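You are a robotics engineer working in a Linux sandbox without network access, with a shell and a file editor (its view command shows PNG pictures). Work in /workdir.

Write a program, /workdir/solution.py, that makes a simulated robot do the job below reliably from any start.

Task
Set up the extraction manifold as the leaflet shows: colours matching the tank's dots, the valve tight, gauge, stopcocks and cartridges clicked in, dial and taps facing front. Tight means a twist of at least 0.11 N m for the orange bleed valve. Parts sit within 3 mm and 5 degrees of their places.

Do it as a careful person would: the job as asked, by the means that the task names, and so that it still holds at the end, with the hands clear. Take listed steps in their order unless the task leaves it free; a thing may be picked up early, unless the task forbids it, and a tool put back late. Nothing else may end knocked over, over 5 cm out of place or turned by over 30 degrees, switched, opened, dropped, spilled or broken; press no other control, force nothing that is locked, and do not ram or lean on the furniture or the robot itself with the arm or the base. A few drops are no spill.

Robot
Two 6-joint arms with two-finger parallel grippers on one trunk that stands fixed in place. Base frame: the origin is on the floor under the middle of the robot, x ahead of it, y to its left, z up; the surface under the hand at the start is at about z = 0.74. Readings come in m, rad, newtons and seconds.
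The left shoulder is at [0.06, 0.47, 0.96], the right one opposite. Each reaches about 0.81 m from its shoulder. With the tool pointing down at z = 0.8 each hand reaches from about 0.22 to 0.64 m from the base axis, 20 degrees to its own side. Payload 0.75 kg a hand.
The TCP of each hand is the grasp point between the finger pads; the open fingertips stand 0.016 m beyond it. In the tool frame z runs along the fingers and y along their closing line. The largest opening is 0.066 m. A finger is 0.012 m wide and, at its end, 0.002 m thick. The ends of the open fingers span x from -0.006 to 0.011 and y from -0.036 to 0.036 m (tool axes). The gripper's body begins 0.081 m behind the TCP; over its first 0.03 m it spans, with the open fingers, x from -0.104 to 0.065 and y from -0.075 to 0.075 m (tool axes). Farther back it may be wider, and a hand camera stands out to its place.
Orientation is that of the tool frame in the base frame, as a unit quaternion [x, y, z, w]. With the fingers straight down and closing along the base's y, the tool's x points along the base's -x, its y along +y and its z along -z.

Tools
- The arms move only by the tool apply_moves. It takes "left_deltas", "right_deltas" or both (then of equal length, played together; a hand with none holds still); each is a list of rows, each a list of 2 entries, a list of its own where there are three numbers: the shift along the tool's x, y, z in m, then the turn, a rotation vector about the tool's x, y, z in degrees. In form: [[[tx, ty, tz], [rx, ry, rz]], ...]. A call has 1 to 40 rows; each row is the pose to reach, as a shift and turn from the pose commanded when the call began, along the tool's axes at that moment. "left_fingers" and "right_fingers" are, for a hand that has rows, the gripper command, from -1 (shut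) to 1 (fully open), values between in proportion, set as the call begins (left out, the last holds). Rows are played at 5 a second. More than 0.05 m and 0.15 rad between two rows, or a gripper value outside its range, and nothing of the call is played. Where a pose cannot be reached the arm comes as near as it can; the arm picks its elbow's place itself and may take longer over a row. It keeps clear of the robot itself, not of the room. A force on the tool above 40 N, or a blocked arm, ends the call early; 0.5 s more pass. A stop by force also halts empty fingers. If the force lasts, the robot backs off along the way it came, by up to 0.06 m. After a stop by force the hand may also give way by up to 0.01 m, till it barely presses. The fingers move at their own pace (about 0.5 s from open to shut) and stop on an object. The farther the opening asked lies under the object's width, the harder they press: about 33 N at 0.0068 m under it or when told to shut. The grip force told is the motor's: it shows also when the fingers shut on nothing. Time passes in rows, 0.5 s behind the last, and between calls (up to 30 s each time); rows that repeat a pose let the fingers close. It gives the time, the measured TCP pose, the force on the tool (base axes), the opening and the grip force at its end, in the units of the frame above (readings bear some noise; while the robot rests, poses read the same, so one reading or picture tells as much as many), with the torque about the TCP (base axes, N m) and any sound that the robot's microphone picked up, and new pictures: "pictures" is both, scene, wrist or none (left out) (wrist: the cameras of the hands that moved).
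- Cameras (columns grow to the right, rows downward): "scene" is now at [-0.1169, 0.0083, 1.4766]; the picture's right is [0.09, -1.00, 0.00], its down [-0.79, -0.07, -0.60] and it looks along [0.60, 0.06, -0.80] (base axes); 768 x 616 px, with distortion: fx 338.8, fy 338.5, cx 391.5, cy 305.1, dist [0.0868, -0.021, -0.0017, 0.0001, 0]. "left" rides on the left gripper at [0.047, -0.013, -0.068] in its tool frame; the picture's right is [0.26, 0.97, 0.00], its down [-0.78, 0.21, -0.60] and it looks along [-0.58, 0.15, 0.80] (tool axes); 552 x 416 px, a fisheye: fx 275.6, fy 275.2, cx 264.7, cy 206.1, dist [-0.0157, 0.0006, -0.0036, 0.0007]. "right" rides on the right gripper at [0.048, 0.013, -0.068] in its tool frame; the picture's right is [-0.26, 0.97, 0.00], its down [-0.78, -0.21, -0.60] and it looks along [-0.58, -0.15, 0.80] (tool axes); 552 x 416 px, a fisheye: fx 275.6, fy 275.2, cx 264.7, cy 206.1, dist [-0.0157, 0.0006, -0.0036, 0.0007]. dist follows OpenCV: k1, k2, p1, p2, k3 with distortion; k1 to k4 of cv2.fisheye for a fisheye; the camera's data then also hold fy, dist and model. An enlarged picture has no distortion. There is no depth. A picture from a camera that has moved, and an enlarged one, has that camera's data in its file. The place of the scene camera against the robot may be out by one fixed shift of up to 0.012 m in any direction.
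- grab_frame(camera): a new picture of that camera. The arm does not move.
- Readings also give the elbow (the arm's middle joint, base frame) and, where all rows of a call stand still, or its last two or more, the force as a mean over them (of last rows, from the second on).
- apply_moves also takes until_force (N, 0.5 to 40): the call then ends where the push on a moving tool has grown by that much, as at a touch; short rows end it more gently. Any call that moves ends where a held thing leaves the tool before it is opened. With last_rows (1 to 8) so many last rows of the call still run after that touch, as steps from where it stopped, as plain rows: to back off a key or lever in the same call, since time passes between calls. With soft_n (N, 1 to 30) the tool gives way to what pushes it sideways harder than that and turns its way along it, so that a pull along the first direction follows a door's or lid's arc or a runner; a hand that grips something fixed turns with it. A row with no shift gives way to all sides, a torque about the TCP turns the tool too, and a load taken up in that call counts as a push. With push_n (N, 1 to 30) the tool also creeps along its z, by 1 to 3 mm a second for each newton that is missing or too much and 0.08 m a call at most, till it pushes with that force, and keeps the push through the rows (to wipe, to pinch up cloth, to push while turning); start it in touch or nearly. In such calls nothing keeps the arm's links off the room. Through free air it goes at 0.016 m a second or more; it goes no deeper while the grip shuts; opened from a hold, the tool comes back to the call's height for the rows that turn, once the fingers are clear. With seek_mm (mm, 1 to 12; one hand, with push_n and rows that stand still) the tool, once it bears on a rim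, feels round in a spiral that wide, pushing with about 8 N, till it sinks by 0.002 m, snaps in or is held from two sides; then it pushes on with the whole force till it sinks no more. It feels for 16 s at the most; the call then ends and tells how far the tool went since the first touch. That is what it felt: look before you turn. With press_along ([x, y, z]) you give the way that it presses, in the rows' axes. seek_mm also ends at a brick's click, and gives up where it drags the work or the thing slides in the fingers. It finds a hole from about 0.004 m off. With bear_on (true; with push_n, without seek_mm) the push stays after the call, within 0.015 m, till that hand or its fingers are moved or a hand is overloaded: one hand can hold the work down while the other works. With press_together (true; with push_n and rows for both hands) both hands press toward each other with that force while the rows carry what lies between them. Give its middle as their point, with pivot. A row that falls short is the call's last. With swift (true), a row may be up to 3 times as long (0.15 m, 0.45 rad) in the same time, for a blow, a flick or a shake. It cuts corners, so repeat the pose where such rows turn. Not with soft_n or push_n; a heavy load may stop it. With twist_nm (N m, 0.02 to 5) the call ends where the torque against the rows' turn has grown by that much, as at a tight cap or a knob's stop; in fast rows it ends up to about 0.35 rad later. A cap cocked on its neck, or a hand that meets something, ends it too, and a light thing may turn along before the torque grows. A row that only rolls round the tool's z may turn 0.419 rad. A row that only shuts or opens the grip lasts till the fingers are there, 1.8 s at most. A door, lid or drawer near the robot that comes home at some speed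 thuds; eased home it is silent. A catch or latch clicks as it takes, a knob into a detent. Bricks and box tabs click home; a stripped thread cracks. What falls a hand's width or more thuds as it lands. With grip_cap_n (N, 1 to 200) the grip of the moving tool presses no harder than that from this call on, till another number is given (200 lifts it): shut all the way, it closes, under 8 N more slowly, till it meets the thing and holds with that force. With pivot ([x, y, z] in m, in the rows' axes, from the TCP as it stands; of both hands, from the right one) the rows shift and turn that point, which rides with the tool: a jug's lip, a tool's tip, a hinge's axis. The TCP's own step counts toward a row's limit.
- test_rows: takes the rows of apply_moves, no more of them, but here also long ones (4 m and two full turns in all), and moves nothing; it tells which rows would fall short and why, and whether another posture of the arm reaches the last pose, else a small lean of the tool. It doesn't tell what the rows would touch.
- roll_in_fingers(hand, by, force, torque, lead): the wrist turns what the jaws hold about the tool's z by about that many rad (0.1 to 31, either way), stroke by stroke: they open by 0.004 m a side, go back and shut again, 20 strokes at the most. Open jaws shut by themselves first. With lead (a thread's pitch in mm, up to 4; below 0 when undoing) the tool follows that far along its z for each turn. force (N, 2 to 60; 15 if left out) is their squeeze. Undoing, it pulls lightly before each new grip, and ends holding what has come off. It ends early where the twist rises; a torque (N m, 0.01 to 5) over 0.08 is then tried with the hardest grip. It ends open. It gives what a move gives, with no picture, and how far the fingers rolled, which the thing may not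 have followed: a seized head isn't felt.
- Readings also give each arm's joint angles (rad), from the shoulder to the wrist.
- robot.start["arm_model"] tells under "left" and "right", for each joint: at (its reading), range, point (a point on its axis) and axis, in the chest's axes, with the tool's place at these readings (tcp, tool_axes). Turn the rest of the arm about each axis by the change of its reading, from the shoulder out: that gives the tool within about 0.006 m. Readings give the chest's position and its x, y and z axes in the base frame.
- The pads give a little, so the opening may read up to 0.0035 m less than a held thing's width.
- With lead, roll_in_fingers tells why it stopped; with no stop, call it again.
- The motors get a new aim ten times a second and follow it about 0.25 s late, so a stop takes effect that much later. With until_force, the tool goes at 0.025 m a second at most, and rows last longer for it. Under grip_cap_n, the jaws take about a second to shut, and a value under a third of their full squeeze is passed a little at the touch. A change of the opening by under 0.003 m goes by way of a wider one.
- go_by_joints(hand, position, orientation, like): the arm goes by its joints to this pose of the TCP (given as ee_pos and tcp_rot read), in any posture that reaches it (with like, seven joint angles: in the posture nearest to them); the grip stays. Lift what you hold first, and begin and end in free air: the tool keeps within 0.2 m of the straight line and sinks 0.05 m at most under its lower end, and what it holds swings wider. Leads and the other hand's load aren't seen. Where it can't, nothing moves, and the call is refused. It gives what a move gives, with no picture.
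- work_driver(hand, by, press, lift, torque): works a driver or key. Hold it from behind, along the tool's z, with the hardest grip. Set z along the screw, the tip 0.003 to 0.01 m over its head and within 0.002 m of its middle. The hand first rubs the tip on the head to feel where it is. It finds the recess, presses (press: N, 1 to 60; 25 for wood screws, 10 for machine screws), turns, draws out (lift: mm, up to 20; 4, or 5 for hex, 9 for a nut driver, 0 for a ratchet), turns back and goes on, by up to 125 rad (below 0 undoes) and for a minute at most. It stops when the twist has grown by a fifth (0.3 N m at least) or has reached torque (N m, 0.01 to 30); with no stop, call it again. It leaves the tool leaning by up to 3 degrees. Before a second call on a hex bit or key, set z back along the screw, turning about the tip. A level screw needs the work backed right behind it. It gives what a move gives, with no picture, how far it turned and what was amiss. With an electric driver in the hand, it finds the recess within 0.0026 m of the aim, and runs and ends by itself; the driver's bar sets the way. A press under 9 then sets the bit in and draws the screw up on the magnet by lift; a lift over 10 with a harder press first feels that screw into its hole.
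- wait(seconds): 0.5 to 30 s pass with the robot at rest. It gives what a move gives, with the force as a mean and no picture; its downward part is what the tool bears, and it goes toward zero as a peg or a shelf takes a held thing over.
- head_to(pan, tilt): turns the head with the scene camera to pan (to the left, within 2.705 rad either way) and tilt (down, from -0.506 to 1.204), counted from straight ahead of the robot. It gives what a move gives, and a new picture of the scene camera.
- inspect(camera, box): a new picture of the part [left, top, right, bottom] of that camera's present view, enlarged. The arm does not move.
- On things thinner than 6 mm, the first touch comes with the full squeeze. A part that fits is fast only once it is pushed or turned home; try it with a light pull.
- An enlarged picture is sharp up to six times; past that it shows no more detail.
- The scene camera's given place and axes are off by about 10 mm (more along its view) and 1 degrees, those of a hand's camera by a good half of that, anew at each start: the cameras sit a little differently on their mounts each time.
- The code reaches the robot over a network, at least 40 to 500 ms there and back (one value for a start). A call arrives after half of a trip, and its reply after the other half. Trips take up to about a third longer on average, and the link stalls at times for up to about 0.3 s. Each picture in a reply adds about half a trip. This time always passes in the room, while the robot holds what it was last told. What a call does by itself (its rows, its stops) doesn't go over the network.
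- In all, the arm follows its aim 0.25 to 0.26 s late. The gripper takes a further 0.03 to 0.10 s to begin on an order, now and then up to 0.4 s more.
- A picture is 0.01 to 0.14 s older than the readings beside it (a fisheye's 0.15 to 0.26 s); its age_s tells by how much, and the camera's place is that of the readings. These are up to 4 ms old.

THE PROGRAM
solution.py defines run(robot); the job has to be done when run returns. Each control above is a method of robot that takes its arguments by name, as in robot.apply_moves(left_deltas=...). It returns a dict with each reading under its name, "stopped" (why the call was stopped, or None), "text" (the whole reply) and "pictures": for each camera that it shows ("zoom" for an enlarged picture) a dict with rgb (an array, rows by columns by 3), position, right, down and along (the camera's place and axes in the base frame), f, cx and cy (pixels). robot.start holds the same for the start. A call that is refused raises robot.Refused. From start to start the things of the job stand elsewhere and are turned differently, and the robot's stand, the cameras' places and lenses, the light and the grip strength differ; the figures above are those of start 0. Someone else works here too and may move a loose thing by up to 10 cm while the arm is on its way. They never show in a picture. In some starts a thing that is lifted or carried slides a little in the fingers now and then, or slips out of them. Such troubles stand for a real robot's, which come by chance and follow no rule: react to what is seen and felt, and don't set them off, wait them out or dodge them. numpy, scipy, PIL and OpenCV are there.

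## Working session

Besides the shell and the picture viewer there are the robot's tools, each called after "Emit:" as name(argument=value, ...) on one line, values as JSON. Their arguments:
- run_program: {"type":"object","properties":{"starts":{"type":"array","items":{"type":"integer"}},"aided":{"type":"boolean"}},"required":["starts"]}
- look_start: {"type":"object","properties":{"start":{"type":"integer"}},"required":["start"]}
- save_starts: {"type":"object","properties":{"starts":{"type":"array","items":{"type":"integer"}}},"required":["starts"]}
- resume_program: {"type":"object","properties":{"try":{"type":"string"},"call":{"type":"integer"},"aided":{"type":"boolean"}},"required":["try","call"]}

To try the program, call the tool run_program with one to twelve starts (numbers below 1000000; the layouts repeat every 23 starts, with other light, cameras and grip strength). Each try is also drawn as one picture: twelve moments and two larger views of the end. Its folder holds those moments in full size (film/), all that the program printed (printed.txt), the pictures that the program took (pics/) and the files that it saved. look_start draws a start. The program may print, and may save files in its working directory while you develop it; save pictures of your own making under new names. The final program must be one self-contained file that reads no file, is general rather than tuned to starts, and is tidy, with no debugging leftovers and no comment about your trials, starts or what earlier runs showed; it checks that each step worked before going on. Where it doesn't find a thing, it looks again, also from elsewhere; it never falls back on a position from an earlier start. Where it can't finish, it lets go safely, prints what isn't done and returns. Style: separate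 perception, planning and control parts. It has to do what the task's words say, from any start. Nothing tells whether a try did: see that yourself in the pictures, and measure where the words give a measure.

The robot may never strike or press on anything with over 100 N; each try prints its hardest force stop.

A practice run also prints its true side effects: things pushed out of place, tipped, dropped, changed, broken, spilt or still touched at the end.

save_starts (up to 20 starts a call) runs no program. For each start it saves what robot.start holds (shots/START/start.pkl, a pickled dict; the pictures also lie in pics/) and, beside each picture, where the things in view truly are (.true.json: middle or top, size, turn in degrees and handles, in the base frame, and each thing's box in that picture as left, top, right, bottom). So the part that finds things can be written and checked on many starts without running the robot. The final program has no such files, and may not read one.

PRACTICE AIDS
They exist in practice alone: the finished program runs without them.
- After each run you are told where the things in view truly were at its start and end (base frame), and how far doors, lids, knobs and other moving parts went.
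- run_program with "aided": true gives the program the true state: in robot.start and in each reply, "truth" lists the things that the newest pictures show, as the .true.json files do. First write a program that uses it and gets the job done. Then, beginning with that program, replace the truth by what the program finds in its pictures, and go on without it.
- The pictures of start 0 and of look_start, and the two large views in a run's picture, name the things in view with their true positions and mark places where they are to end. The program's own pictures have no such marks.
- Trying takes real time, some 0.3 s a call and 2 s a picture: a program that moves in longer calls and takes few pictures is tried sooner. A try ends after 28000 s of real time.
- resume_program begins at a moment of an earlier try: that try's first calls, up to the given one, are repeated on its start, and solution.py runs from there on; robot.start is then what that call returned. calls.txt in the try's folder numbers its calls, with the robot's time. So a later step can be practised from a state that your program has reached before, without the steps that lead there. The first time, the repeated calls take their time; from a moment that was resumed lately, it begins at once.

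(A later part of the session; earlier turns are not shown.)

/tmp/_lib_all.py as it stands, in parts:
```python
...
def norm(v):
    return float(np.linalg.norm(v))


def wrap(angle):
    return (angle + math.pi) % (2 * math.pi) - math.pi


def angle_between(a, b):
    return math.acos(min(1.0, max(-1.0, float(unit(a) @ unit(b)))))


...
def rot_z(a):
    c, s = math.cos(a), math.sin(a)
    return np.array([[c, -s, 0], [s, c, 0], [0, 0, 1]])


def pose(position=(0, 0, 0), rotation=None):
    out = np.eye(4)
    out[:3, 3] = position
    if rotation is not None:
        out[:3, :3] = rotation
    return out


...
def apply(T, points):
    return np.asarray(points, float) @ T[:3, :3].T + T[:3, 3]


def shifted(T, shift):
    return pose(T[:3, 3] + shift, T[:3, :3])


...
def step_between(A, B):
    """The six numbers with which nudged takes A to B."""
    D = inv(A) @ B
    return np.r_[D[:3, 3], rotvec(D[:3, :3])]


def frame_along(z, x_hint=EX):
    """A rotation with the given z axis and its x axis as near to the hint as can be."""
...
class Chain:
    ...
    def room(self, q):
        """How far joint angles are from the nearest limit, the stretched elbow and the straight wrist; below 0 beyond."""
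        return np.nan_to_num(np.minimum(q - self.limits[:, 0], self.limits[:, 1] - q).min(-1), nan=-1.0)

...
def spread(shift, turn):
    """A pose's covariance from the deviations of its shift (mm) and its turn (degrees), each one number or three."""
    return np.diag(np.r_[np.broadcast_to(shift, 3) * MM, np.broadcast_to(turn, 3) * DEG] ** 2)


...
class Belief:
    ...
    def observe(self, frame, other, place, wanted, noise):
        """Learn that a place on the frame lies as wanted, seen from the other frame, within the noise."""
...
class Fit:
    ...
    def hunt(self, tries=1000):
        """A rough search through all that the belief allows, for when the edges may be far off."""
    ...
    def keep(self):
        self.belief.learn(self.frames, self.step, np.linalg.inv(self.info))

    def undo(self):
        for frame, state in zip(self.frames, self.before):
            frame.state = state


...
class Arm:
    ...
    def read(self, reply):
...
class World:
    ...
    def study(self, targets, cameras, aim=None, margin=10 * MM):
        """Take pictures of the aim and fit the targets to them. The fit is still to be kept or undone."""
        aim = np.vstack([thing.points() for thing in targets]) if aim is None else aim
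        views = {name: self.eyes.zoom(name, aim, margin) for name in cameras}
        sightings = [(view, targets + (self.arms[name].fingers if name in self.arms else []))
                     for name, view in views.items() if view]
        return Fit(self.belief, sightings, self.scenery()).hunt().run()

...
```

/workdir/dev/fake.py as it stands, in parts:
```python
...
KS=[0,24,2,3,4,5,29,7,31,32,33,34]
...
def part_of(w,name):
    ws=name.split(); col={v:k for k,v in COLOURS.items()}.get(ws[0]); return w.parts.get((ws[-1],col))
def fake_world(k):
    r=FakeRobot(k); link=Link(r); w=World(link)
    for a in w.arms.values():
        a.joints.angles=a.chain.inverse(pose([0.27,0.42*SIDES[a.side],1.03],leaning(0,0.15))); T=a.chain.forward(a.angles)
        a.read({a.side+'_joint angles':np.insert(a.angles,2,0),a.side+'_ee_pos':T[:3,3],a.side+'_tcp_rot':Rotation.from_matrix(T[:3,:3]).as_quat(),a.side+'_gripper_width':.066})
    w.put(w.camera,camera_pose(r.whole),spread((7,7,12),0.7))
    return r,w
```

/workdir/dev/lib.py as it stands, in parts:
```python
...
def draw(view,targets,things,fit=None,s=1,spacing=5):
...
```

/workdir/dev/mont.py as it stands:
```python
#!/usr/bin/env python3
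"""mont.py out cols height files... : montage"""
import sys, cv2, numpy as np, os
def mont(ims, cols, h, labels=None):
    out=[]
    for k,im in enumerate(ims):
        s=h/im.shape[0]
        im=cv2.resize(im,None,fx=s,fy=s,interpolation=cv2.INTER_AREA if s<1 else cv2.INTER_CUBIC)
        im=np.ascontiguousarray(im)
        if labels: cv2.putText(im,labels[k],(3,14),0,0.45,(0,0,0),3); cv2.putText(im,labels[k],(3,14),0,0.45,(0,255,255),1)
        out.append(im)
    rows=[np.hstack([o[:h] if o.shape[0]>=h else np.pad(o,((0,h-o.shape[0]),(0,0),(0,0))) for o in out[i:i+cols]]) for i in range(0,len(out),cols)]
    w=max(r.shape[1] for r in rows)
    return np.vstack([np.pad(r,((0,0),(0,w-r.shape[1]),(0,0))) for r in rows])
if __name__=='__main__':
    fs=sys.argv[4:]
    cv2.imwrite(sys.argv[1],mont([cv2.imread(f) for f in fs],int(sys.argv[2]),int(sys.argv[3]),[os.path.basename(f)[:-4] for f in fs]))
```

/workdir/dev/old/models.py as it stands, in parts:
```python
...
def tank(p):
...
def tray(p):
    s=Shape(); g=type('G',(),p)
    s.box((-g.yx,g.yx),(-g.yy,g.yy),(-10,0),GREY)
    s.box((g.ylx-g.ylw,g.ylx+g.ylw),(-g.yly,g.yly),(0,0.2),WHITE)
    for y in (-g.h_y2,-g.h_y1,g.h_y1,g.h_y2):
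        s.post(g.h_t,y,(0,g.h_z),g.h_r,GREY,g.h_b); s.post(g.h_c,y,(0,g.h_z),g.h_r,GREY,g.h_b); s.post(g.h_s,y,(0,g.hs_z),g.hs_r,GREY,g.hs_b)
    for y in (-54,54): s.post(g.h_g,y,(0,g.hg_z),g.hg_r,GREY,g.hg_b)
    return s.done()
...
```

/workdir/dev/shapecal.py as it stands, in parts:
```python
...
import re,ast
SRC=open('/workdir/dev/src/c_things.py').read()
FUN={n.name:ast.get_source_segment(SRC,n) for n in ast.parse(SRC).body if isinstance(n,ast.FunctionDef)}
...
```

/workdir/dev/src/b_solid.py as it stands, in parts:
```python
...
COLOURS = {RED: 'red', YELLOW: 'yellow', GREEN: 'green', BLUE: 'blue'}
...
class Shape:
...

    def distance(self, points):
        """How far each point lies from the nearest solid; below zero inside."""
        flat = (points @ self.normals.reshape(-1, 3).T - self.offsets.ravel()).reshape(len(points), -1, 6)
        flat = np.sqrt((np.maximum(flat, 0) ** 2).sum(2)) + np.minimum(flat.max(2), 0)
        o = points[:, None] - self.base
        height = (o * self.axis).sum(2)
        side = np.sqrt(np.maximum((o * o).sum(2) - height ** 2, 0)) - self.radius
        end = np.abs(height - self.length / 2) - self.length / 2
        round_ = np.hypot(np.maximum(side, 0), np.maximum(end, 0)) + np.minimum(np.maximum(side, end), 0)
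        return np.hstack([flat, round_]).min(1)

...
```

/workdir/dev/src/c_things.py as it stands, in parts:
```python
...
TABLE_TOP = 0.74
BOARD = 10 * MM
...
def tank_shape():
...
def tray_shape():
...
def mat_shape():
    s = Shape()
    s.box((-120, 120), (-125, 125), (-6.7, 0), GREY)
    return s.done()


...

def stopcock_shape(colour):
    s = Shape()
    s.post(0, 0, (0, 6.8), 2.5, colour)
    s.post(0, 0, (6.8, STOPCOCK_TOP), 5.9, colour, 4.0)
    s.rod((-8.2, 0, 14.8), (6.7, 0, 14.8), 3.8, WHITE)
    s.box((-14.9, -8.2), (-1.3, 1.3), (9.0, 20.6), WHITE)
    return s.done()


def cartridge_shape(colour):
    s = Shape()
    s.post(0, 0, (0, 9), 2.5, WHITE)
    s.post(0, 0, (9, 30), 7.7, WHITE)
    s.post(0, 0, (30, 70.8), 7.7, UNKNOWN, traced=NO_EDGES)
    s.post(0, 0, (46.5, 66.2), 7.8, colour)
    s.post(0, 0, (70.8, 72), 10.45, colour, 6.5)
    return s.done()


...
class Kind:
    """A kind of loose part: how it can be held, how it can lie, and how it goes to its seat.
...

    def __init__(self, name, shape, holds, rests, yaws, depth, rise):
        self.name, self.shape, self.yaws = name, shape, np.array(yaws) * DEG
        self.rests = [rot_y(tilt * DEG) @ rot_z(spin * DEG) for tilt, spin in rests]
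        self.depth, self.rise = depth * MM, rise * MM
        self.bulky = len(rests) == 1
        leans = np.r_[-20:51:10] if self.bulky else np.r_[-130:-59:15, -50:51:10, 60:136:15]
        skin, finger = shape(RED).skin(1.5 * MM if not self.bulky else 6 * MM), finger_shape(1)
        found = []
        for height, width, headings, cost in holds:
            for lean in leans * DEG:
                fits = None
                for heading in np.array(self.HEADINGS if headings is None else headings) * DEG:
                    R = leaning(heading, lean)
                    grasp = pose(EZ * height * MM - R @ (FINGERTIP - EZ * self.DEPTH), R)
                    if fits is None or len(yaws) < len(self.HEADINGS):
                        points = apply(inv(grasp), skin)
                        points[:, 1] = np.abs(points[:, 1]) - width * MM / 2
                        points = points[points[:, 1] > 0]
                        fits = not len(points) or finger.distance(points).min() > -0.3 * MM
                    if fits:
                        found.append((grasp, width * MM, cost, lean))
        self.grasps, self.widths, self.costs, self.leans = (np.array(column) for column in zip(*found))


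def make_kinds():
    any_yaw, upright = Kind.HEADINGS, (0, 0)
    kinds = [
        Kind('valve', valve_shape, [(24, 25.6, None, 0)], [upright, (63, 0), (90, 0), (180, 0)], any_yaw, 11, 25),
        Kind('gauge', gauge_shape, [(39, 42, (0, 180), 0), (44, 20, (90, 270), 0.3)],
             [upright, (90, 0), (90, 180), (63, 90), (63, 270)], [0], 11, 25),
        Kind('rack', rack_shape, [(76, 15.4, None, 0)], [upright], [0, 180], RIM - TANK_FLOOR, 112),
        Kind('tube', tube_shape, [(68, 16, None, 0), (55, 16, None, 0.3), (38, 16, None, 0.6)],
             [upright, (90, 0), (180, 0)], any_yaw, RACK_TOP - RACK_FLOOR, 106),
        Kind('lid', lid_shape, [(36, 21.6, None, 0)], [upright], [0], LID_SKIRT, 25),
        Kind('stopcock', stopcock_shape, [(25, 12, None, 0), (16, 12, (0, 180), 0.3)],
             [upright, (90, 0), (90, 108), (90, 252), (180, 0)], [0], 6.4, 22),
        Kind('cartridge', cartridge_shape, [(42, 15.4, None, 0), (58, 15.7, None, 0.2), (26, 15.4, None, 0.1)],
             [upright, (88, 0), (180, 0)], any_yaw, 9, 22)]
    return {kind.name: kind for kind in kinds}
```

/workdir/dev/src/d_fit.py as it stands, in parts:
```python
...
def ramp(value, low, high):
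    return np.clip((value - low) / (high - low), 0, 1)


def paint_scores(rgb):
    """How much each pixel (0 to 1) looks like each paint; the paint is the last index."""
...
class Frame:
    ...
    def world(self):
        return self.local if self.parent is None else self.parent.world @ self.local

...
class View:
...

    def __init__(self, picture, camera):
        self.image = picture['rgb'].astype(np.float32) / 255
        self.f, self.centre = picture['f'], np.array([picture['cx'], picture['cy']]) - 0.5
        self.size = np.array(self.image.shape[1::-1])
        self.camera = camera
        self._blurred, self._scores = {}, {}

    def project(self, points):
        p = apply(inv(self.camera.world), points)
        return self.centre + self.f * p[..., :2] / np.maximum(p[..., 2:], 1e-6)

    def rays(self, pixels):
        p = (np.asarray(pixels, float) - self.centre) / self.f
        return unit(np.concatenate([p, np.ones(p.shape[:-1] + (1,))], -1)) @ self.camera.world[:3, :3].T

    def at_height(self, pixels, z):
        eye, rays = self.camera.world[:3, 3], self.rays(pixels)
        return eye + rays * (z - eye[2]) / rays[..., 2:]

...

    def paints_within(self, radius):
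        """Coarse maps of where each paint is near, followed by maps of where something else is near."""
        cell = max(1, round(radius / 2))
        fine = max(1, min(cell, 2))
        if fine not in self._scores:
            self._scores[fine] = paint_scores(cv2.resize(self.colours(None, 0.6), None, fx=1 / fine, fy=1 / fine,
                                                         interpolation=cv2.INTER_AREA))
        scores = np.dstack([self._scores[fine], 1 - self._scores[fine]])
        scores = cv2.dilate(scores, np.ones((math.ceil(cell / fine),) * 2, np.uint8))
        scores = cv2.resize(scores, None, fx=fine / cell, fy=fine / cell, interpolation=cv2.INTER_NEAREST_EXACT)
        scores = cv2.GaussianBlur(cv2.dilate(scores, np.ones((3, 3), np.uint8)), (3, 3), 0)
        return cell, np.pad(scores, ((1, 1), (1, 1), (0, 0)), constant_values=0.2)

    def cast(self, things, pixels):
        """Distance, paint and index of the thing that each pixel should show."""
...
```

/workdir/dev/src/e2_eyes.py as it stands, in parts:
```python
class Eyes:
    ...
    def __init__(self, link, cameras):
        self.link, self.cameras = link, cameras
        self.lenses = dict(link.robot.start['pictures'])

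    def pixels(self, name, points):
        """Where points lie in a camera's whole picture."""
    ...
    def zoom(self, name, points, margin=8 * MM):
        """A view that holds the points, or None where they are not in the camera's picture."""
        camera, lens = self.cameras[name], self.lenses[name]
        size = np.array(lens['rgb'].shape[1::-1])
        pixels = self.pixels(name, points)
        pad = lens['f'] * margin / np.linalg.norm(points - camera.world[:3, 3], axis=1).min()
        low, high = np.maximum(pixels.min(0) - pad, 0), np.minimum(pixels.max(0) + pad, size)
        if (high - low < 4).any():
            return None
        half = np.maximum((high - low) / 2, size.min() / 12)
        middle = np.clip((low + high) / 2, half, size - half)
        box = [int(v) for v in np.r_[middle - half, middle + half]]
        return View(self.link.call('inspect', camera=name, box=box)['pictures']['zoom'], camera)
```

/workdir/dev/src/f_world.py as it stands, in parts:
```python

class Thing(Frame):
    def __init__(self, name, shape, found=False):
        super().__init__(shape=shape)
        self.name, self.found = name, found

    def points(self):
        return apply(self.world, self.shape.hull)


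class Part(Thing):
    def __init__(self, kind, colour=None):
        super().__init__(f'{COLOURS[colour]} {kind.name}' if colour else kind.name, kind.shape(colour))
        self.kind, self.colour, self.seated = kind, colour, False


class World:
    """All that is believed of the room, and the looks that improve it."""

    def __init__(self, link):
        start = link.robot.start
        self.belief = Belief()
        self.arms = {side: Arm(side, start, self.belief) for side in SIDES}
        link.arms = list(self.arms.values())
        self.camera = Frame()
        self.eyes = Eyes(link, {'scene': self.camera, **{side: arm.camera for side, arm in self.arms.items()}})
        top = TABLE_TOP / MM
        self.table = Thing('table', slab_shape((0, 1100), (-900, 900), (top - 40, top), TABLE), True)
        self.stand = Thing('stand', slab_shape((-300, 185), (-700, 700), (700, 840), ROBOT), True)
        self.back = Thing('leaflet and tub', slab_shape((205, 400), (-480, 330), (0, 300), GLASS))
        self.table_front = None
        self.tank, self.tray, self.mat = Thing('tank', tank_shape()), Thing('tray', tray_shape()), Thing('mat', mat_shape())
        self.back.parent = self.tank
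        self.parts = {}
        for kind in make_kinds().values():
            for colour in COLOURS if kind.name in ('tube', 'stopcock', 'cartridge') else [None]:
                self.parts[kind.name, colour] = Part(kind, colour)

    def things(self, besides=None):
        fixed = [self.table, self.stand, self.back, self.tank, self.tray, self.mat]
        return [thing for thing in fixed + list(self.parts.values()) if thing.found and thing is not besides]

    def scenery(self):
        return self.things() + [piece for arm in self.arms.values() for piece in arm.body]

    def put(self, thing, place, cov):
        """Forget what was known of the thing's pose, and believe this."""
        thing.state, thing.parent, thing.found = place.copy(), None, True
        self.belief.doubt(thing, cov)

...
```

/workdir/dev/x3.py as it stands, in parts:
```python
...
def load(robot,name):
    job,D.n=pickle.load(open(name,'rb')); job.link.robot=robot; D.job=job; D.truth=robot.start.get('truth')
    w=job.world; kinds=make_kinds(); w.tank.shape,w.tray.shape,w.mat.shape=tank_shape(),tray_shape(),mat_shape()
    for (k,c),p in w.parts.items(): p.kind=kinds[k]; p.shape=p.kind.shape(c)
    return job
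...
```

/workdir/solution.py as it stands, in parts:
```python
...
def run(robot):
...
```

```bash
cd /workdir; cp -r dev/src dev/old/src_before_find; python - <<'E'
import re
p='dev/src/d_fit.py'; s=open(p).read()
s=s.replace("""    def __init__(self, picture, camera):
        self.image = picture['rgb'].astype(np.float32) / 255
""","""    TABLE_COLOUR = np.array([0.44, 0.53, 0.62])

    def __init__(self, picture, camera, balance=1.0):
        self.image = (picture['rgb'] * (balance / 255)).astype(np.float32)
""")
s=s.replace("""    def paints_within(self, radius):""","""    def balance(self, things):
        \"\"\"The gain for each channel that gives the table its known colour.\"\"\"
        pixels = np.mgrid[:self.size[0]:8, :self.size[1]:8].reshape(2, -1).T
        x, y, _ = self.at_height(pixels, TABLE_TOP).T
        pixels = pixels[(self.cast(things, pixels)[1] == TABLE) & (x > 0.3) & (x < 0.8) & (np.abs(y) < 0.5)]
        rgb = self.image[pixels[:, 1], pixels[:, 0]]
        if len(rgb) < 200:
            return np.ones(3)
        blueness = rgb[:, 2] - rgb[:, 0]
        return np.clip(self.TABLE_COLOUR / np.median(rgb[blueness >= np.median(blueness)], axis=0), 0.6, 1.6)

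    def paints_within(self, radius):""")
open(p,'w').write(s)
open('dev/src/d_find.py','w').write('')
E
rm dev/src/d_find.py; git -C /workdir status >/dev/null 2>&1 || echo nogit
cat > dev/src/d_search.py <<'E'


class Chart:
    """A view cut into cells: how much better each paint would explain a cell than the known things do."""

    def __init__(self, view, things, cell):
        self.view = view
        self.size = np.maximum(view.size // cell, 1).astype(int)
        self.cell = view.size / self.size
        rgb = cv2.resize(view.image, tuple(np.minimum(2 * self.size, view.size)), interpolation=cv2.INTER_AREA)
        scores, light = paint_scores(rgb), rgb.max(2)
        bright, dark = ramp(light, 0.42, 0.52), ramp(light, 0.3, 0.22)
        scores[..., WHITE] = np.maximum(scores[..., WHITE], bright * scores[..., GREY])
        scores[..., BLACK] *= 0.3 + 0.7 * dark
        scores[..., GREY] *= 1 - 0.6 * np.maximum(bright, dark)
        scores[..., VAGUE] = 1 - scores[..., RED:ORANGE + 1].max(2, keepdims=True)
        scores = cv2.resize(scores, tuple(self.size), interpolation=cv2.INTER_AREA)
        cells = np.mgrid[:self.size[1], :self.size[0]][::-1].transpose(1, 2, 0)
        self.rays = view.rays(self.pixels(cells))
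        depth, paint, _ = view.cast(things, self.pixels(cells).reshape(-1, 2))
        self.depth, paint = depth.reshape(cells.shape[:2]), paint.reshape(cells.shape[:2])
        expected = cv2.dilate((paint[..., None] == np.arange(15)).astype(np.uint8), np.ones((3, 3), np.uint8))
        self.gains = scores - np.minimum((scores * expected).sum(2, keepdims=True), 1)
        self.gains[..., VAGUE] = 0

    def pixels(self, cells):
        return (cells + 0.5) * self.cell - 0.5

    def cells(self, points):
        return (self.view.project(points) + 0.5) / self.cell - 0.5

    def span(self, length, point):
        """How many cells a length covers at a point."""
        return length * self.view.f / self.cell[0] / norm(point - self.view.camera.world[:3, 3])

    def spots(self, thing, allowed, most):
        """Pixels round which much of the thing's main paint is unexplained, the best first."""
        floor = self.view.at_height(self.pixels(np.mgrid[:self.size[1], :self.size[0]][::-1].transpose(1, 2, 0)),
                                    TABLE_TOP + BOARD + thing.shape.middle[2])
        inside = allowed(floor) & (self.rays[..., 2] < -0.2)
        if not inside.any():
            return []
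        reach = self.span(thing.shape.reach, np.median(floor[inside], axis=0))
        heat = cv2.GaussianBlur(np.maximum(self.gains[..., thing.paint], 0) * inside, (0, 0), max(0.3 * reach, 0.7))
        found = []
        while len(found) < most and heat.max() > 0.04:
            cell = cv2.minMaxLoc(heat)[3]
            cv2.circle(heat, cell, math.ceil(0.8 * reach), 0, -1)
            found.append(self.pixels(np.array(cell)))
        return found

    def rate(self, thing, place, slide=0.0):
        """How much a thing at this place, or slid by so much, explains: in all, as a share of itself; and the place."""
        eye, shape, middle = self.view.camera.world[:3, 3], thing.shape, apply(place, thing.shape.middle)
        if (middle - eye) @ self.view.camera.world[:3, 2] < 0.02:
            return 0.0, 0.0, place
        halo, steps = math.ceil(self.span(0.1 * shape.reach, middle)), math.ceil(self.span(slide, middle))
        outline = self.cells(apply(place, shape.hull))
        low = np.clip(np.floor(outline.min(0)) - halo - 1, 0, self.size).astype(int)
        high = np.clip(np.ceil(outline.max(0)) + halo + 2, 0, self.size).astype(int)
        if (high - low < 3).any():
            return 0.0, 0.0, place
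        window = np.s_[low[1]:high[1], low[0]:high[0]]
        depth, paint = shape.cast(apply(inv(place), eye), self.rays[window].reshape(-1, 3) @ place[:3, :3])
        depth, paint = depth.reshape(high[1] - low[1], -1), paint.reshape(high[1] - low[1], -1)
        body = np.isfinite(depth)
        ring = (cv2.dilate(body.astype(np.uint8), np.ones((2 * halo + 3,) * 2, np.uint8))
                > cv2.dilate(body.astype(np.uint8), np.ones((3, 3), np.uint8)))
        seen = body & ~np.isin(paint, VAGUE) & ((depth < self.depth[window] + 2 * MM) | (steps > 2))
        first, last = np.maximum(low - steps, 0), np.minimum(high + steps, self.size)
        around = np.s_[first[1]:last[1], first[0]:last[0]]
        gains = self.gains[around] * (self.depth[around] > norm(middle - eye) - shape.reach)[..., None]
        total = -cv2.matchTemplate(np.maximum(gains[..., thing.paint], 0), ring.astype(np.float32), cv2.TM_CCORR)
        for each in np.unique(paint[seen]):
            total += cv2.matchTemplate(np.ascontiguousarray(gains[..., each]), (seen & (paint == each)).astype(np.float32), cv2.TM_CCORR)
        _, best, _, at = cv2.minMaxLoc(total)
        moved = self.view.at_height(self.view.project(middle) + (first + at - low) * self.cell, middle[2]) - middle
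        return best, best / (seen.sum() + 10), shifted(place, moved if steps else 0)
E
cat dev/src/f_world.py | head -5 >/dev/null
```

```text
nogit
```

```bash
cd /workdir; python - <<'E'
p='dev/src/f_world.py'; s=open(p).read()
s=s.replace('''class Thing(Frame):
    def __init__(self, name, shape, found=False):
        super().__init__(shape=shape)
        self.name, self.found = name, found

    def points(self):
        return apply(self.world, self.shape.hull)


class Part(Thing):
    def __init__(self, kind, colour=None):
        super().__init__(f'{COLOURS[colour]} {kind.name}' if colour else kind.name, kind.shape(colour))
        self.kind, self.colour, self.seated = kind, colour, False
''','''class Thing(Frame):
    """A thing in the room. It is sought by its main paint, in each of its attitudes."""

    def __init__(self, name, shape, paint=None, attitudes=()):
        super().__init__(shape=shape)
        self.name, self.paint, self.attitudes, self.found = name, paint, attitudes, paint is None
        self.bulky = shape.reach > 0.1

    def points(self):
        return apply(self.world, self.shape.hull)

    def middle(self):
        return apply(self.world, self.shape.middle)


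class Part(Thing):
    def __init__(self, kind, colour=None):
        name = f'{COLOURS[colour]} {kind.name}' if colour else kind.name
        attitudes = [rot_z(yaw) @ rest for rest in kind.rests
                     for yaw in (Kind.HEADINGS[:1] if kind.round and abs(rest[2, 2]) > 0.9 else Kind.HEADINGS) * DEG]
        super().__init__(name, kind.shape(colour), colour or kind.paint, attitudes)
        self.kind, self.colour, self.seated = kind, colour, False
''')
s=s.replace("TABLE), True)","TABLE))").replace("ROBOT), True)","ROBOT))")
s=s.replace("(0, 300), GLASS))","(0, 300), GLASS), GLASS)")
s=s.replace("""        self.tank, self.tray, self.mat = Thing('tank', tank_shape()), Thing('tray', tray_shape()), Thing('mat', mat_shape())
""","""        facing = [rot_z(yaw * DEG) for yaw in range(-40, 41, 10)]
        self.tank = Thing('tank', tank_shape(), WHITE, facing)
        self.tray = Thing('tray', tray_shape(), GREY, facing)
        self.mat = Thing('mat', mat_shape(), GREY, facing)
""")
open(p,'w').write(s)
p='dev/src/c_things.py'; s=open(p).read()
s=s.replace("def __init__(self, name, shape, holds, rests, yaws, depth, rise):\n        self.name, self.shape, self.yaws = name, shape, np.array(yaws) * DEG\n","def __init__(self, name, shape, paint, holds, rests, yaws, depth, rise):\n        self.name, self.shape, self.paint, self.yaws = name, shape, paint, np.array(yaws) * DEG\n        self.round = len(yaws) == len(self.HEADINGS)\n")
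s=s.replace("if fits is None or len(yaws) < len(self.HEADINGS):","if fits is None or not self.round:")
for n,c in dict(valve='ORANGE',gauge='BLACK',rack='WHITE',tube='None',lid='WHITE',stopcock='None',cartridge='None').items():
    s=s.replace(f"Kind('{n}', {n}_shape, ",f"Kind('{n}', {n}_shape, {c}, ")
s=s.replace("[upright, (90, 0), (90, 108), (90, 252), (180, 0)]","[upright, (90, 108), (90, 252), (90, 54), (90, 306), (90, 0), (180, 0)]")
open(p,'w').write(s)
p='dev/src/b_solid.py'; s=open(p).read()
s=s.replace('''    def distance(self, points):''','''    def heart(self, paint):
        """The middle of the solids that have this paint."""
        middles = np.vstack([self.corners.mean(1), (self.base + self.top) / 2])
        return middles[self.paints == paint].mean(0)

    def deck(self, points):
        """The height of the topmost flat face over or under each point that something could lie on."""
        corners = self.corners[~np.isin(self.paints[:len(self.corners)], (GLASS, MINT))]
        low, high = corners.min(1), corners.max(1)
        over = ((points[:, None, :2] > low[:, :2]) & (points[:, None, :2] < high[:, :2])).all(2)
        return np.where(over, high[:, 2], -np.inf).max(1)

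    def distance(self, points):''')
open(p,'w').write(s)
p='dev/src/e2_eyes.py'; s=open(p).read()
s=s.replace("""        self.lenses = dict(link.robot.start['pictures'])
""","""        self.lenses = dict(link.robot.start['pictures'])
        self.balances = {name: np.ones(3) for name in cameras}
""").replace("['pictures']['zoom'], camera)","['pictures']['zoom'], camera, self.balances[name])")
open(p,'w').write(s)
E
cat > dev/src/f_zfind.py <<'E'


class Finder:
    """Looks for things whose places are not known."""

    FIELD = np.array([(x, y, TABLE_TOP + z) for x in (0.22, 0.78) for y in (-0.75, 0.75) for z in (0, 0.1)])
    ENOUGH = 0.3

    def __init__(self, world):
        self.world = world

    def allowed(self, points):
        """Where a thing may be: over the table, and short of the leaflet and the tub."""
        inside = ((points[..., :2] > self.FIELD[0, :2]) & (points[..., :2] < self.FIELD[-1, :2] + [0.1, 0])).all(-1)
        if self.world.tank.found:
            own = apply(inv(self.world.tank.world), points)[..., :2]
            inside &= ~((own > self.world.back.shape.low[:2]) & (own[..., 1:] < self.world.back.shape.high[1])).all(-1)
        return inside

    def floor(self, thing, points):
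        """The height of what the thing would rest on at each point."""
        world, heights = self.world, np.full(len(points), TABLE_TOP)
        if thing in (world.tank, world.tray, world.mat):
            return heights + (BOARD + thing.shape.low[2]) * (thing is not world.tank)
        for other in world.things(thing):
            if other in (world.tray, world.mat) or (other.bulky and other.attitudes and not thing.bulky):
                heights = np.maximum(heights, other.world[2, 3] + other.shape.deck(apply(inv(other.world), points)))
        return heights

    def settle(self, thing, place, eye):
        """The place, moved along the line of sight until the thing rests."""
        middle, lowest = apply(place, thing.shape.middle), apply(place, thing.shape.hull)[:, 2].min()
        levels = TABLE_TOP + np.arange(0.14, -0.001, -0.002)
        shifts = np.outer((levels - lowest) / (middle - eye)[2], middle - eye)
        feet = apply(place, thing.shape.hull[:8]) if thing.bulky else middle[None]
        floors = self.floor(thing, (shifts[:, None] + feet).reshape(-1, 3)).reshape(len(levels), -1).mean(1)
        level = floors[np.argmax(np.abs(floors - levels) < 1.01 * MM)] if not thing.bulky else floors[-3]
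        return shifted(place, (middle - eye) * (level - lowest) / (middle - eye)[2])

    def guesses(self, chart, thing, pixel):
        """The thing's likeliest places round a pixel, the best first, each after how much it explains."""
        heart, eye, found = thing.shape.heart(thing.paint), chart.view.camera.world[:3, 3], []
        for R in thing.attitudes:
            height = TABLE_TOP + BOARD + R[2] @ heart - (thing.shape.hull @ R[2]).min()
            place = pose(chart.view.at_height(pixel, height) - R @ heart, R)
            found.append(chart.rate(thing, place, max(0.6 * thing.shape.reach, 12 * MM)))
        found.sort(key=lambda guess: -guess[0])
        step = 1.9 / chart.span(1, found[0][2][:3, 3])
        found = [chart.rate(thing, self.settle(thing, place, eye), step) for _, _, place in found[:12]]
        return sorted(found, key=lambda guess: -guess[0])

    def suppose(self, thing, place, camera):
        """Believe that the thing rests about here, as the camera saw it."""
        world = self.world
        world.put(thing, place, spread(1000, 60))
        middle = thing.middle()
        ray = pose(middle, frame_along(middle - camera.world[:3, 3]))
        across = 5 if thing.bulky else 1.5
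        world.belief.observe(thing, camera, ray, ray, spread((across, across, 1000), 60))
        if not isinstance(thing, Part):
            doubt = spread((1000, 1000, 0.3), (0.1, 0.1, 4))
        elif thing.bulky:
            doubt = spread((1000, 1000, 4), (4, 4, 5))
        elif abs(place[2, 2]) > 0.9:
            doubt = spread((1000, 1000, 1), (1.5, 1.5, 10))
        else:
            doubt = spread((1000, 1000, 2), (12, 5, 8))
        level = pose(middle, frame_along(EZ, place[:3, 2]))
        world.belief.observe(thing, None, level, level, doubt)

    def pin(self, thing, view, pixel):
        """Fit the likeliest places in a near view, and believe the best if it is good enough."""
        world = self.world
        others = [other for other in world.scenery() if other is not thing]
        grain = thing.shape.reach / 25 * view.f / norm(view.at_height(pixel, TABLE_TOP) - view.camera.world[:3, 3])
        chart, tried, best = Chart(view, others, max(grain, 2)), [], (0, 0, None)
        for gain, share, place in self.guesses(chart, thing, pixel):
            if len(tried) == 4 or gain < 0.5 * best[0] or share < 0.3 * self.ENOUGH:
                break
            if all(norm(step_between(place, other) / [0.02, 0.02, 0.02, 0.45, 0.45, 0.45]) > 1 for other in tried):
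                tried.append(place)
                self.suppose(thing, place, view.camera)
                fit = Fit(world.belief, [(view, [thing])], others + [thing]).hunt(500).run()
                gain, share, _ = chart.rate(thing, thing.world)
                support = fit.support(thing)[0]
                fit.undo()
                self.note(thing, place, gain, share, support)
                if share > self.ENOUGH and support > 0.4 and gain * (1 + support) > best[0] * (1 + best[1]):
                    best = gain, support, place
        thing.found = best[2] is not None
        if thing.found:
            self.suppose(thing, best[2], view.camera)
            Fit(world.belief, [(view, [thing])], others + [thing]).hunt(500).run().keep()
        return thing.found

    def note(self, *a):
        pass

    def find(self, thing, camera, wide):
        """Look for a thing in a wide view, then closely where it seems to be."""
        world = self.world
        thing.found = False
        chart = Chart(wide, world.scenery(), 3 if thing.bulky else 1)
        found = [self.guesses(chart, thing, pixel)[0] for pixel in chart.spots(thing, self.allowed, 6 if thing.bulky else 4)]
        for _, share, place in sorted(found, key=lambda guess: -guess[0])[:3]:
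            heart = apply(place, thing.shape.heart(thing.paint))
            if share > 0.1 and self.allowed(heart):
                view = world.eyes.zoom(camera, apply(place, thing.shape.hull), 30 * MM)
                if view and self.pin(thing, view, view.project(heart)):
                    return True
        return False

    def survey(self):
        """Find all things from the scene camera, the larger before the smaller."""
        world = self.world
        world.eyes.balances['scene'] = world.eyes.zoom('scene', self.FIELD).balance([world.table])
        wide = world.eyes.zoom('scene', self.FIELD)
        world.back.found = self.find(world.tank, 'scene', wide)
        for thing in [world.parts['lid', None], world.parts['rack', None], world.tray, world.mat]:
            self.find(thing, 'scene', wide)
        for name in ('valve', 'gauge', 'cartridge', 'tube', 'stopcock'):
            for part in world.parts.values():
                if part.kind.name == name:
                    self.find(part, 'scene', wide)
E
cat > dev/t_find.py <<'E'
exec(open('/workdir/dev/fake.py').read())
V=int(os.environ.get('V',0))
if V: Finder.note=lambda s,t,place,g,sh,su: print('    try',t.name,place[:3,3].round(3),'tilt %.0f'%(angle_between(place[:3,2],EZ)/DEG),'yaw %.0f'%yaw_of(place),'gain %.0f share %.2f sup %.2f'%(g,sh,su))
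def yaw_of(T):
    R=T[:3,:3]; return (math.atan2(R[1,0],R[0,0]) if abs(R[2,2])>.9 else math.atan2(R[1,2],R[0,2]))/DEG
only=os.environ.get('ONLY')
for k in [int(a) for a in sys.argv[1:]] or KS:
    r,w=fake_world(k); F=Finder(w); t0=time.time(); rec={}
    _pin=Finder.pin
    def pin(thing,view,pixel):
        ok=_pin(F,thing,view,pixel)
        if ok:
            others=[o for o in w.scenery() if o is not thing]; grain=thing.shape.reach/25*view.f/1.0
            f=Fit(w.belief,[(view,[thing])],w.scenery()).run((4,)); rec[thing]=(Chart(view,others,max(grain,2)).rate(thing,thing.world)[1],f.support(thing)[0]); f.undo()
        return ok
    F.pin=pin
    F.survey()
    ps={part_of(w,n):t for n,t in r.truth.items()}
    E={p:p.middle()-t['centre'] for p,t in ps.items() if p.found}; bias=np.median([e for p,e in E.items() if not p.bulky],0)
    print('==',k,'%.0fs'%(time.time()-t0),'pics',r.n,'bias',(bias/MM).round(0),'tank',w.tank.world[:3,3].round(3),*['%s %s'%(t.name,'%.2f/%.2f'%rec[t] if t.found else 'NO') for t in (w.tank,w.tray,w.mat)],'min share %.2f sup %.2f'%tuple(np.min([rec[p] for p in ps if p.found],0)))
    for p,t in ps.items():
        if not p.found: print('  MISSING',p.name); continue
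        e=(E[p]-bias*(not p.bulky))/MM; tilt=angle_between(p.world[:3,2],EZ)/DEG; dy=wrap((yaw_of(p.world)-90-t['yaw'])*DEG)/DEG
        if p.kind.name=='rack': dy=(dy+90)%180-90
        if norm(e)>(25 if p.bulky else 4) or abs(tilt-t['tilt'])>6 or (abs(dy)>10 and not p.kind.round and t['tilt']<20) or V or t['tilt']>20: print('  ',p.name,'err',e.round(0),'tilt %.0f/%d'%(tilt,t['tilt']),'dyaw %.0f'%dy,'%.2f/%.2f'%rec[p])
    ims=[]
    for tg in ([p for p in ps if not p.bulky and p.found]+[w.tray]*w.tray.found,[t for t in (w.parts['rack',None],w.parts['lid',None],w.mat,w.tank) if t.found]):
        v=w.eyes.zoom('scene',np.vstack([t.points() for t in tg])); cv2.imwrite('/tmp/f%d_%d.png'%(k,len(ims)),draw(v,tg,w.scenery(),spacing=6)); ims.append(0)
E
V=1 python dev/t_find.py 0 2>&1 | cut -c1-170
```

```text
    try tank [0.482 0.054 0.74 ] tilt 0 yaw 0 gain 47 share 0.13 sup 0.88
    try tank [ 0.402 -0.72   0.74 ] tilt 0 yaw -40 gain 100 share 0.19 sup 0.01
    try tank [ 0.388 -0.712  0.74 ] tilt 0 yaw -20 gain 64 share 0.11 sup 0.00
    try lid [0.38  0.406 0.74 ] tilt 0 yaw 0 gain 629 share 0.60 sup 0.24
    try lid [0.38  0.406 0.74 ] tilt 0 yaw 180 gain 628 share 0.61 sup 0.10
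    try lid [0.402 0.417 0.74 ] tilt 0 yaw 150 gain 415 share 0.44 sup 0.06
    try lid [0.402 0.417 0.74 ] tilt 0 yaw -30 gain 388 share 0.41 sup 0.07
    try lid [0.615 0.197 0.74 ] tilt 0 yaw 0 gain 592 share 0.80 sup 0.85
    try lid [0.615 0.197 0.74 ] tilt 0 yaw 180 gain 576 share 0.78 sup 0.59
    try rack [0.394 0.408 0.74 ] tilt 0 yaw 0 gain 560 share 0.69 sup 0.94
    try rack [0.394 0.408 0.74 ] tilt 0 yaw 180 gain 561 share 0.69 sup 0.68
    try rack [0.405 0.415 0.74 ] tilt 0 yaw 30 gain 82 share 0.17 sup 0.16
    try rack [0.405 0.415 0.74 ] tilt 0 yaw -150 gain 74 share 0.16 sup 0.15
    try tray [ 0.471 -0.27   0.75 ] tilt 0 yaw 0 gain 726 share 0.65 sup 0.78
    try tray [ 0.471 -0.268  0.75 ] tilt 0 yaw -30 gain 506 share 0.46 sup 0.08
    try tray [ 0.471 -0.272  0.75 ] tilt 0 yaw 30 gain 452 share 0.42 sup 0.07
    try mat [0.444 0.406 0.75 ] tilt 0 yaw 0 gain 453 share 0.46 sup 0.95
    try valve [ 0.437 -0.21   0.75 ] tilt 0 yaw 0 gain 750 share 0.97 sup 0.92
    try valve [ 0.461 -0.222  0.754] tilt 63 yaw 150 gain 709 share 0.97 sup 1.00
    try valve [ 0.464 -0.213  0.754] tilt 63 yaw 180 gain 701 share 0.97 sup 0.95
    try valve [ 0.454 -0.23   0.754] tilt 63 yaw 120 gain 641 share 0.83 sup 0.65
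    try gauge [ 0.557 -0.564  0.74 ] tilt 0 yaw 150 gain 1388 share 0.77 sup 0.02
    try gauge [ 0.555 -0.561  0.74 ] tilt 0 yaw 120 gain 1332 share 0.75 sup 0.10
    try gauge [ 0.558 -0.611  0.744] tilt 63 yaw 60 gain 1316 share 0.76 sup 0.07
    try gauge [ 0.541 -0.595  0.744] tilt 63 yaw 30 gain 1282 share 0.71 sup 0.06
    try gauge [ 0.79  -0.679  0.74 ] tilt 0 yaw 150 gain 1232 share 0.70 sup 0.05
    try gauge [ 0.788 -0.677  0.74 ] tilt 0 yaw 120 gain 1185 share 0.68 sup 0.03
    try gauge [ 0.777 -0.707  0.744] tilt 63 yaw 30 gain 983 share 0.64 sup 0.07
    try gauge [ 0.772 -0.674  0.744] tilt 63 yaw 15 gain 1052 share 0.69 sup 0.07
    try gauge [ 0.79  -0.679  0.74 ] tilt 0 yaw 150 gain 1233 share 0.70 sup 0.03
    try gauge [ 0.788 -0.677  0.74 ] tilt 0 yaw 120 gain 1177 share 0.68 sup 0.05
    try gauge [ 0.777 -0.707  0.744] tilt 63 yaw 30 gain 1179 share 0.68 sup 0.02
    try gauge [ 0.772 -0.674  0.744] tilt 63 yaw 15 gain 1060 share 0.69 sup 0.07
    try red cartridge [0.495 0.216 0.748] tilt 88 yaw -75 gain 276 share 0.79 sup 0.12
    try red cartridge [0.52  0.214 0.748] tilt 88 yaw -105 gain 235 share 0.69 sup 0.08
    try red cartridge [0.47  0.204 0.748] tilt 88 yaw -45 gain 247 share 0.66 sup 0.06
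    try red cartridge [0.536 0.114 0.748] tilt 88 yaw 120 gain 221 share 0.63 sup 0.16
    try red cartridge [ 0.487 -0.348  0.75 ] tilt 0 yaw 0 gain 227 share 0.77 sup 0.94
    try red cartridge [ 0.478 -0.343  0.758] tilt 88 yaw -30 gain 48 share 0.14 sup 0.44
    try green cartridge [ 0.536 -0.024  0.748] tilt 88 yaw 120 gain 209 share 0.63 sup 0.11
    try green cartridge [0.536 0.069 0.748] tilt 88 yaw -120 gain 207 share 0.64 sup 0.15
    try green cartridge [0.511 0.078 0.748] tilt 88 yaw -90 gain 143 share 0.44 sup 0.09
    try green cartridge [0.479 0.072 0.748] tilt 88 yaw -60 gain 134 share 0.38 sup 0.09
    try green cartridge [ 0.494 -0.241  0.75 ] tilt 0 yaw 0 gain 180 share 0.67 sup 0.92
    try blue cartridge [ 0.525 -0.077  0.748] tilt 88 yaw 105 gain 223 share 0.68 sup 0.19
    try blue cartridge [ 0.496 -0.082  0.748] tilt 88 yaw 75 gain 230 share 0.67 sup 0.07
    try blue cartridge [0.536 0.023 0.748] tilt 88 yaw -120 gain 191 share 0.57 sup 0.13
    try blue cartridge [ 0.433 -0.085  0.748] tilt 88 yaw 45 gain 182 share 0.49 sup 0.02
    try blue cartridge [ 0.546 -0.182  0.758] tilt 88 yaw -150 gain 236 share 0.76 sup 0.83
    try red tube [ 0.55  -0.298  0.75 ] tilt 0 yaw 0 gain 124 share 0.86 sup 1.00
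    try red tube [ 0.591 -0.383  0.748] tilt 90 yaw 75 gain 116 share 0.71 sup 0.33
    try red tube [ 0.638 -0.27   0.748] tilt 90 yaw -120 gain 110 share 0.67 sup 0.44
    try red tube [ 0.623 -0.262  0.748] tilt 90 yaw -105 gain 83 share 0.53 sup 0.31
    try green tube [ 0.546 -0.351  0.75 ] tilt 0 yaw 0 gain 131 share 0.85 sup 0.98
    try green tube [ 0.634 -0.328  0.748] tilt 90 yaw -120 gain 31 share 0.19 sup 0.40
    try green tube [ 0.572 -0.436  0.748] tilt 90 yaw 60 gain 88 share 0.54 sup 0.40
    try green tube [ 0.604 -0.382  0.815] tilt 180 yaw 180 gain 110 share 0.86 sup 0.68
    try blue tube [ 0.442 -0.34   0.758] tilt 90 yaw 135 gain 46 share 0.35 sup 0.38
    try blue tube [ 0.355 -0.252  0.758] tilt 90 yaw -45 gain 64 share 0.46 sup 0.36
    try blue tube [ 0.368 -0.241  0.758] tilt 90 yaw -60 gain 47 share 0.31 sup 0.30
    try blue tube [ 0.458 -0.315  0.758] tilt 90 yaw 165 gain 58 share 0.44 sup 0.36
    try blue tube [ 0.554 -0.243  0.75 ] tilt 0 yaw 0 gain 107 share 0.78 sup 1.00
    try blue tube [ 0.61  -0.265  0.815] tilt 180 yaw 180 gain 107 share 0.86 sup 0.70
    try blue tube [ 0.609 -0.324  0.748] tilt 90 yaw 90 gain 91 share 0.58 sup 0.55
    try blue tube [ 0.625 -0.205  0.748] tilt 90 yaw -105 gain 90 share 0.62 sup 0.39
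    try red stopcock [0.511 0.184 0.747] tilt 90 yaw -90 gain 300 share 0.61 sup 0.00
    try red stopcock [0.521 0.179 0.747] tilt 90 yaw -120 gain 289 share 0.62 sup 0.10
    try red stopcock [0.499 0.182 0.747] tilt 90 yaw -60 gain 279 share 0.56 sup 0.05
    try red stopcock [0.512 0.147 0.747] tilt 90 yaw 90 gain 272 share 0.56 sup 0.07
    try red stopcock [ 0.381 -0.233  0.75 ] tilt 0 yaw 0 gain 278 share 0.74 sup 0.94
    try red stopcock [ 0.38  -0.233  0.75 ] tilt 0 yaw 165 gain 246 share 0.73 sup 0.75
    try red stopcock [ 0.384 -0.234  0.781] tilt 180 yaw -0 gain 237 share 0.69 sup 0.57
    try red stopcock [ 0.385 -0.235  0.781] tilt 180 yaw -30 gain 192 share 0.57 sup 0.60
    try yellow stopcock [0.502 0.249 0.746] tilt 90 yaw -60 gain 291 share 0.58 sup 0.06
    try yellow stopcock [0.519 0.25  0.746] tilt 90 yaw -105 gain 242 share 0.49 sup 0.09
    try yellow stopcock [0.494 0.239 0.746] tilt 90 yaw -30 gain 277 share 0.57 sup 0.04
    try yellow stopcock [0.513 0.229 0.771] tilt 180 yaw 105 gain 92 share 0.22 sup 0.12
    try yellow stopcock [ 0.373 -0.341  0.75 ] tilt 0 yaw 0 gain 330 share 0.77 sup 0.95
    try yellow stopcock [ 0.373 -0.342  0.75 ] tilt 0 yaw 165 gain 269 share 0.66 sup 0.74
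    try yellow stopcock [ 0.376 -0.344  0.781] tilt 180 yaw -15 gain 261 share 0.67 sup 0.55
    try yellow stopcock [ 0.373 -0.342  0.75 ] tilt 0 yaw -30 gain 224 share 0.52 sup 0.95
    try green stopcock [0.516 0.042 0.747] tilt 90 yaw -105 gain 284 share 0.60 sup 0.10
    try green stopcock [0.505 0.044 0.747] tilt 90 yaw -75 gain 267 share 0.55 sup 0.04
    try green stopcock [0.511 0.044 0.746] tilt 90 yaw -90 gain 244 share 0.52 sup 0.00
    try green stopcock [0.509 0.009 0.747] tilt 90 yaw 75 gain 259 share 0.54 sup 0.00
    try green stopcock [0.517 0.042 0.747] tilt 90 yaw -105 gain 285 share 0.60 sup 0.10
    try green stopcock [0.505 0.044 0.747] tilt 90 yaw -75 gain 266 share 0.55 sup 0.04
    try green stopcock [0.511 0.044 0.746] tilt 90 yaw -90 gain 261 share 0.54 sup 0.05
    try green stopcock [0.509 0.009 0.747] tilt 90 yaw 75 gain 259 share 0.54 sup 0.00
    try green stopcock [ 0.384 -0.179  0.75 ] tilt 0 yaw 0 gain 221 share 0.62 sup 0.86
    try green stopcock [ 0.384 -0.18   0.75 ] tilt 0 yaw 165 gain 206 share 0.63 sup 0.72
    try green stopcock [ 0.387 -0.181  0.781] tilt 180 yaw -0 gain 167 share 0.51 sup 0.58
    try green stopcock [ 0.387 -0.181  0.781] tilt 180 yaw 165 gain 154 share 0.47 sup 0.49
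    try blue stopcock [ 0.393 -0.295  0.75 ] tilt 0 yaw -120 gain 347 share 0.73 sup 0.84
    try blue stopcock [ 0.397 -0.297  0.781] tilt 180 yaw -105 gain 329 share 0.67 sup 0.53
    try blue stopcock [ 0.386 -0.291  0.756] tilt 90 yaw -30 gain 335 share 0.67 sup 0.54
    try blue stopcock [ 0.384 -0.289  0.757] tilt 90 yaw -30 gain 339 share 0.66 sup 0.55
== 0 86s pics 32 bias [0. 1. 0.] tank [ 0.39  -0.708  0.74 ] tank NO tray 0.71/0.80 mat 0.52/0.96 min share 0.62 sup 0.82
   rack err [ 4.  2. -2.] tilt 0/0 dyaw -0 0.71/0.94
   lid err [ 0. -0. -1.] tilt 3/3 dyaw -1 0.86/0.85
   red tube err [-1. -0.  1.] tilt 0/0 dyaw 4 0.86/1.00
  MISSING yellow tube
   green tube err [-1.  0.  1.] tilt 0/0 dyaw 4 0.82/0.98
   blue tube err [-1. -0.  1.] tilt 0/0 dyaw 4 0.72/1.00
   red stopcock err [ 1. -0. -1.] tilt 0/0 dyaw -0 0.75/0.94
   red cartridge err [-0.  0. -0.] tilt 0/0 dyaw 4 0.76/0.94
   yellow stopcock err [ 1.  0. -1.] tilt 0/0 dyaw 0 0.77/0.95
  MISSING yellow cartridge
   green stopcock err [ 1. -1. -1.] tilt 0/0 dyaw -1 0.62/0.86
   green cartridge err [0. 1. 0.] tilt 0/0 dyaw 4 0.68/0.92
   blue stopcock err [1. 0. 0.] tilt 0/0 dyaw 0 0.74/0.84
   blue cartridge err [-0. -0.  0.] tilt 86/88 dyaw 179 0.74/0.82
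  MISSING gauge
   valve err [ 1.  0. -0.] tilt 0/0 dyaw 4 0.97/0.92
```

```bash
cd /workdir; cat > /tmp/a.py <<'E'
exec(open('/workdir/dev/fake.py').read())
st=pickle.load(open('/tmp/stats.pkl','rb')); fs=[]
for k in (0,24,34,5):
    r,w=fake_world(k); F=Finder(w); w.eyes.balances['scene']=w.eyes.zoom('scene',F.FIELD).balance([w.table]); print(k,w.eyes.balances['scene'])
    w.put(w.tank,st[k]['poses']['tank'],spread((15,15,.3),(.1,.1,2))); f=w.study([w.tank],['scene'],margin=.03); v=f.sightings[0][0]; print(f.support(w.tank))
    c=Chart(v,[w.table],8); d,p,_=v.cast([w.tank],c.pixels(np.mgrid[:c.size[1],:c.size[0]][::-1].transpose(1,2,0)).reshape(-1,2)); p=p.reshape(c.depth.shape)
    print(c.rate(w.tank,w.tank.world)[:2],[(int(q),int((p==q).sum()),round(float(c.gains[...,q][p==q].mean()),2)) for q in np.unique(p)])
    g=cv2.resize(c.gains[...,[WHITE,MINT,GREY]]*127+127,tuple(v.size),interpolation=cv2.INTER_NEAREST)
    fs.append('/tmp/o%d.png'%len(fs)); cv2.imwrite(fs[-1],np.hstack([np.clip(v.image[:,:,::-1]*255,0,255),g]).astype(np.uint8))
E
python /tmp/a.py; cd /tmp; python /workdir/dev/mont.py /tmp/m.png 1 300 o0.png o1.png o2.png o3.png
```

```text
0 [0.9672 0.9723 1.02  ]
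(0.8752886836027713, 433)
(423.232666015625, np.float64(0.42070841552249005)) [(0, 4951, 0.0), (1, 9, 0.85), (2, 10, 0.85), (3, 10, 0.85), (4, 10, 0.68), (6, 29, 0.66), (7, 777, 0.71), (10, 151, 0.88), (12, 5, 0.0)]
24 [1.1333 1.1651 1.1668]
(0.9097744360902256, 399)
(679.84130859375, np.float64(0.6901942219225888)) [(0, 5068, 0.0), (1, 11, 0.89), (2, 11, 0.89), (3, 11, 0.85), (4, 10, 0.72), (6, 29, 0.73), (7, 741, 0.68), (10, 162, 0.77), (12, 5, 0.0)]
34 [1.3047 1.2399 1.2648]
(0.9095607235142119, 387)
(468.4488830566406, np.float64(0.48144797847547854)) [(0, 4601, 0.0), (1, 12, 0.84), (2, 10, 0.94), (3, 11, 0.78), (4, 12, 0.61), (6, 32, 0.62), (7, 740, 0.62), (10, 146, 0.86), (12, 4, 0.0)]
5 [0.8835 0.8719 0.8983]
(0.8584905660377359, 424)
(566.2573852539062, np.float64(0.5998489250571041)) [(0, 5493, 0.0), (1, 12, 0.75), (2, 10, 0.82), (3, 10, 0.86), (4, 11, 0.64), (6, 25, 0.7), (7, 735, 0.66), (10, 131, 0.6), (12, 5, 0.0)]
```

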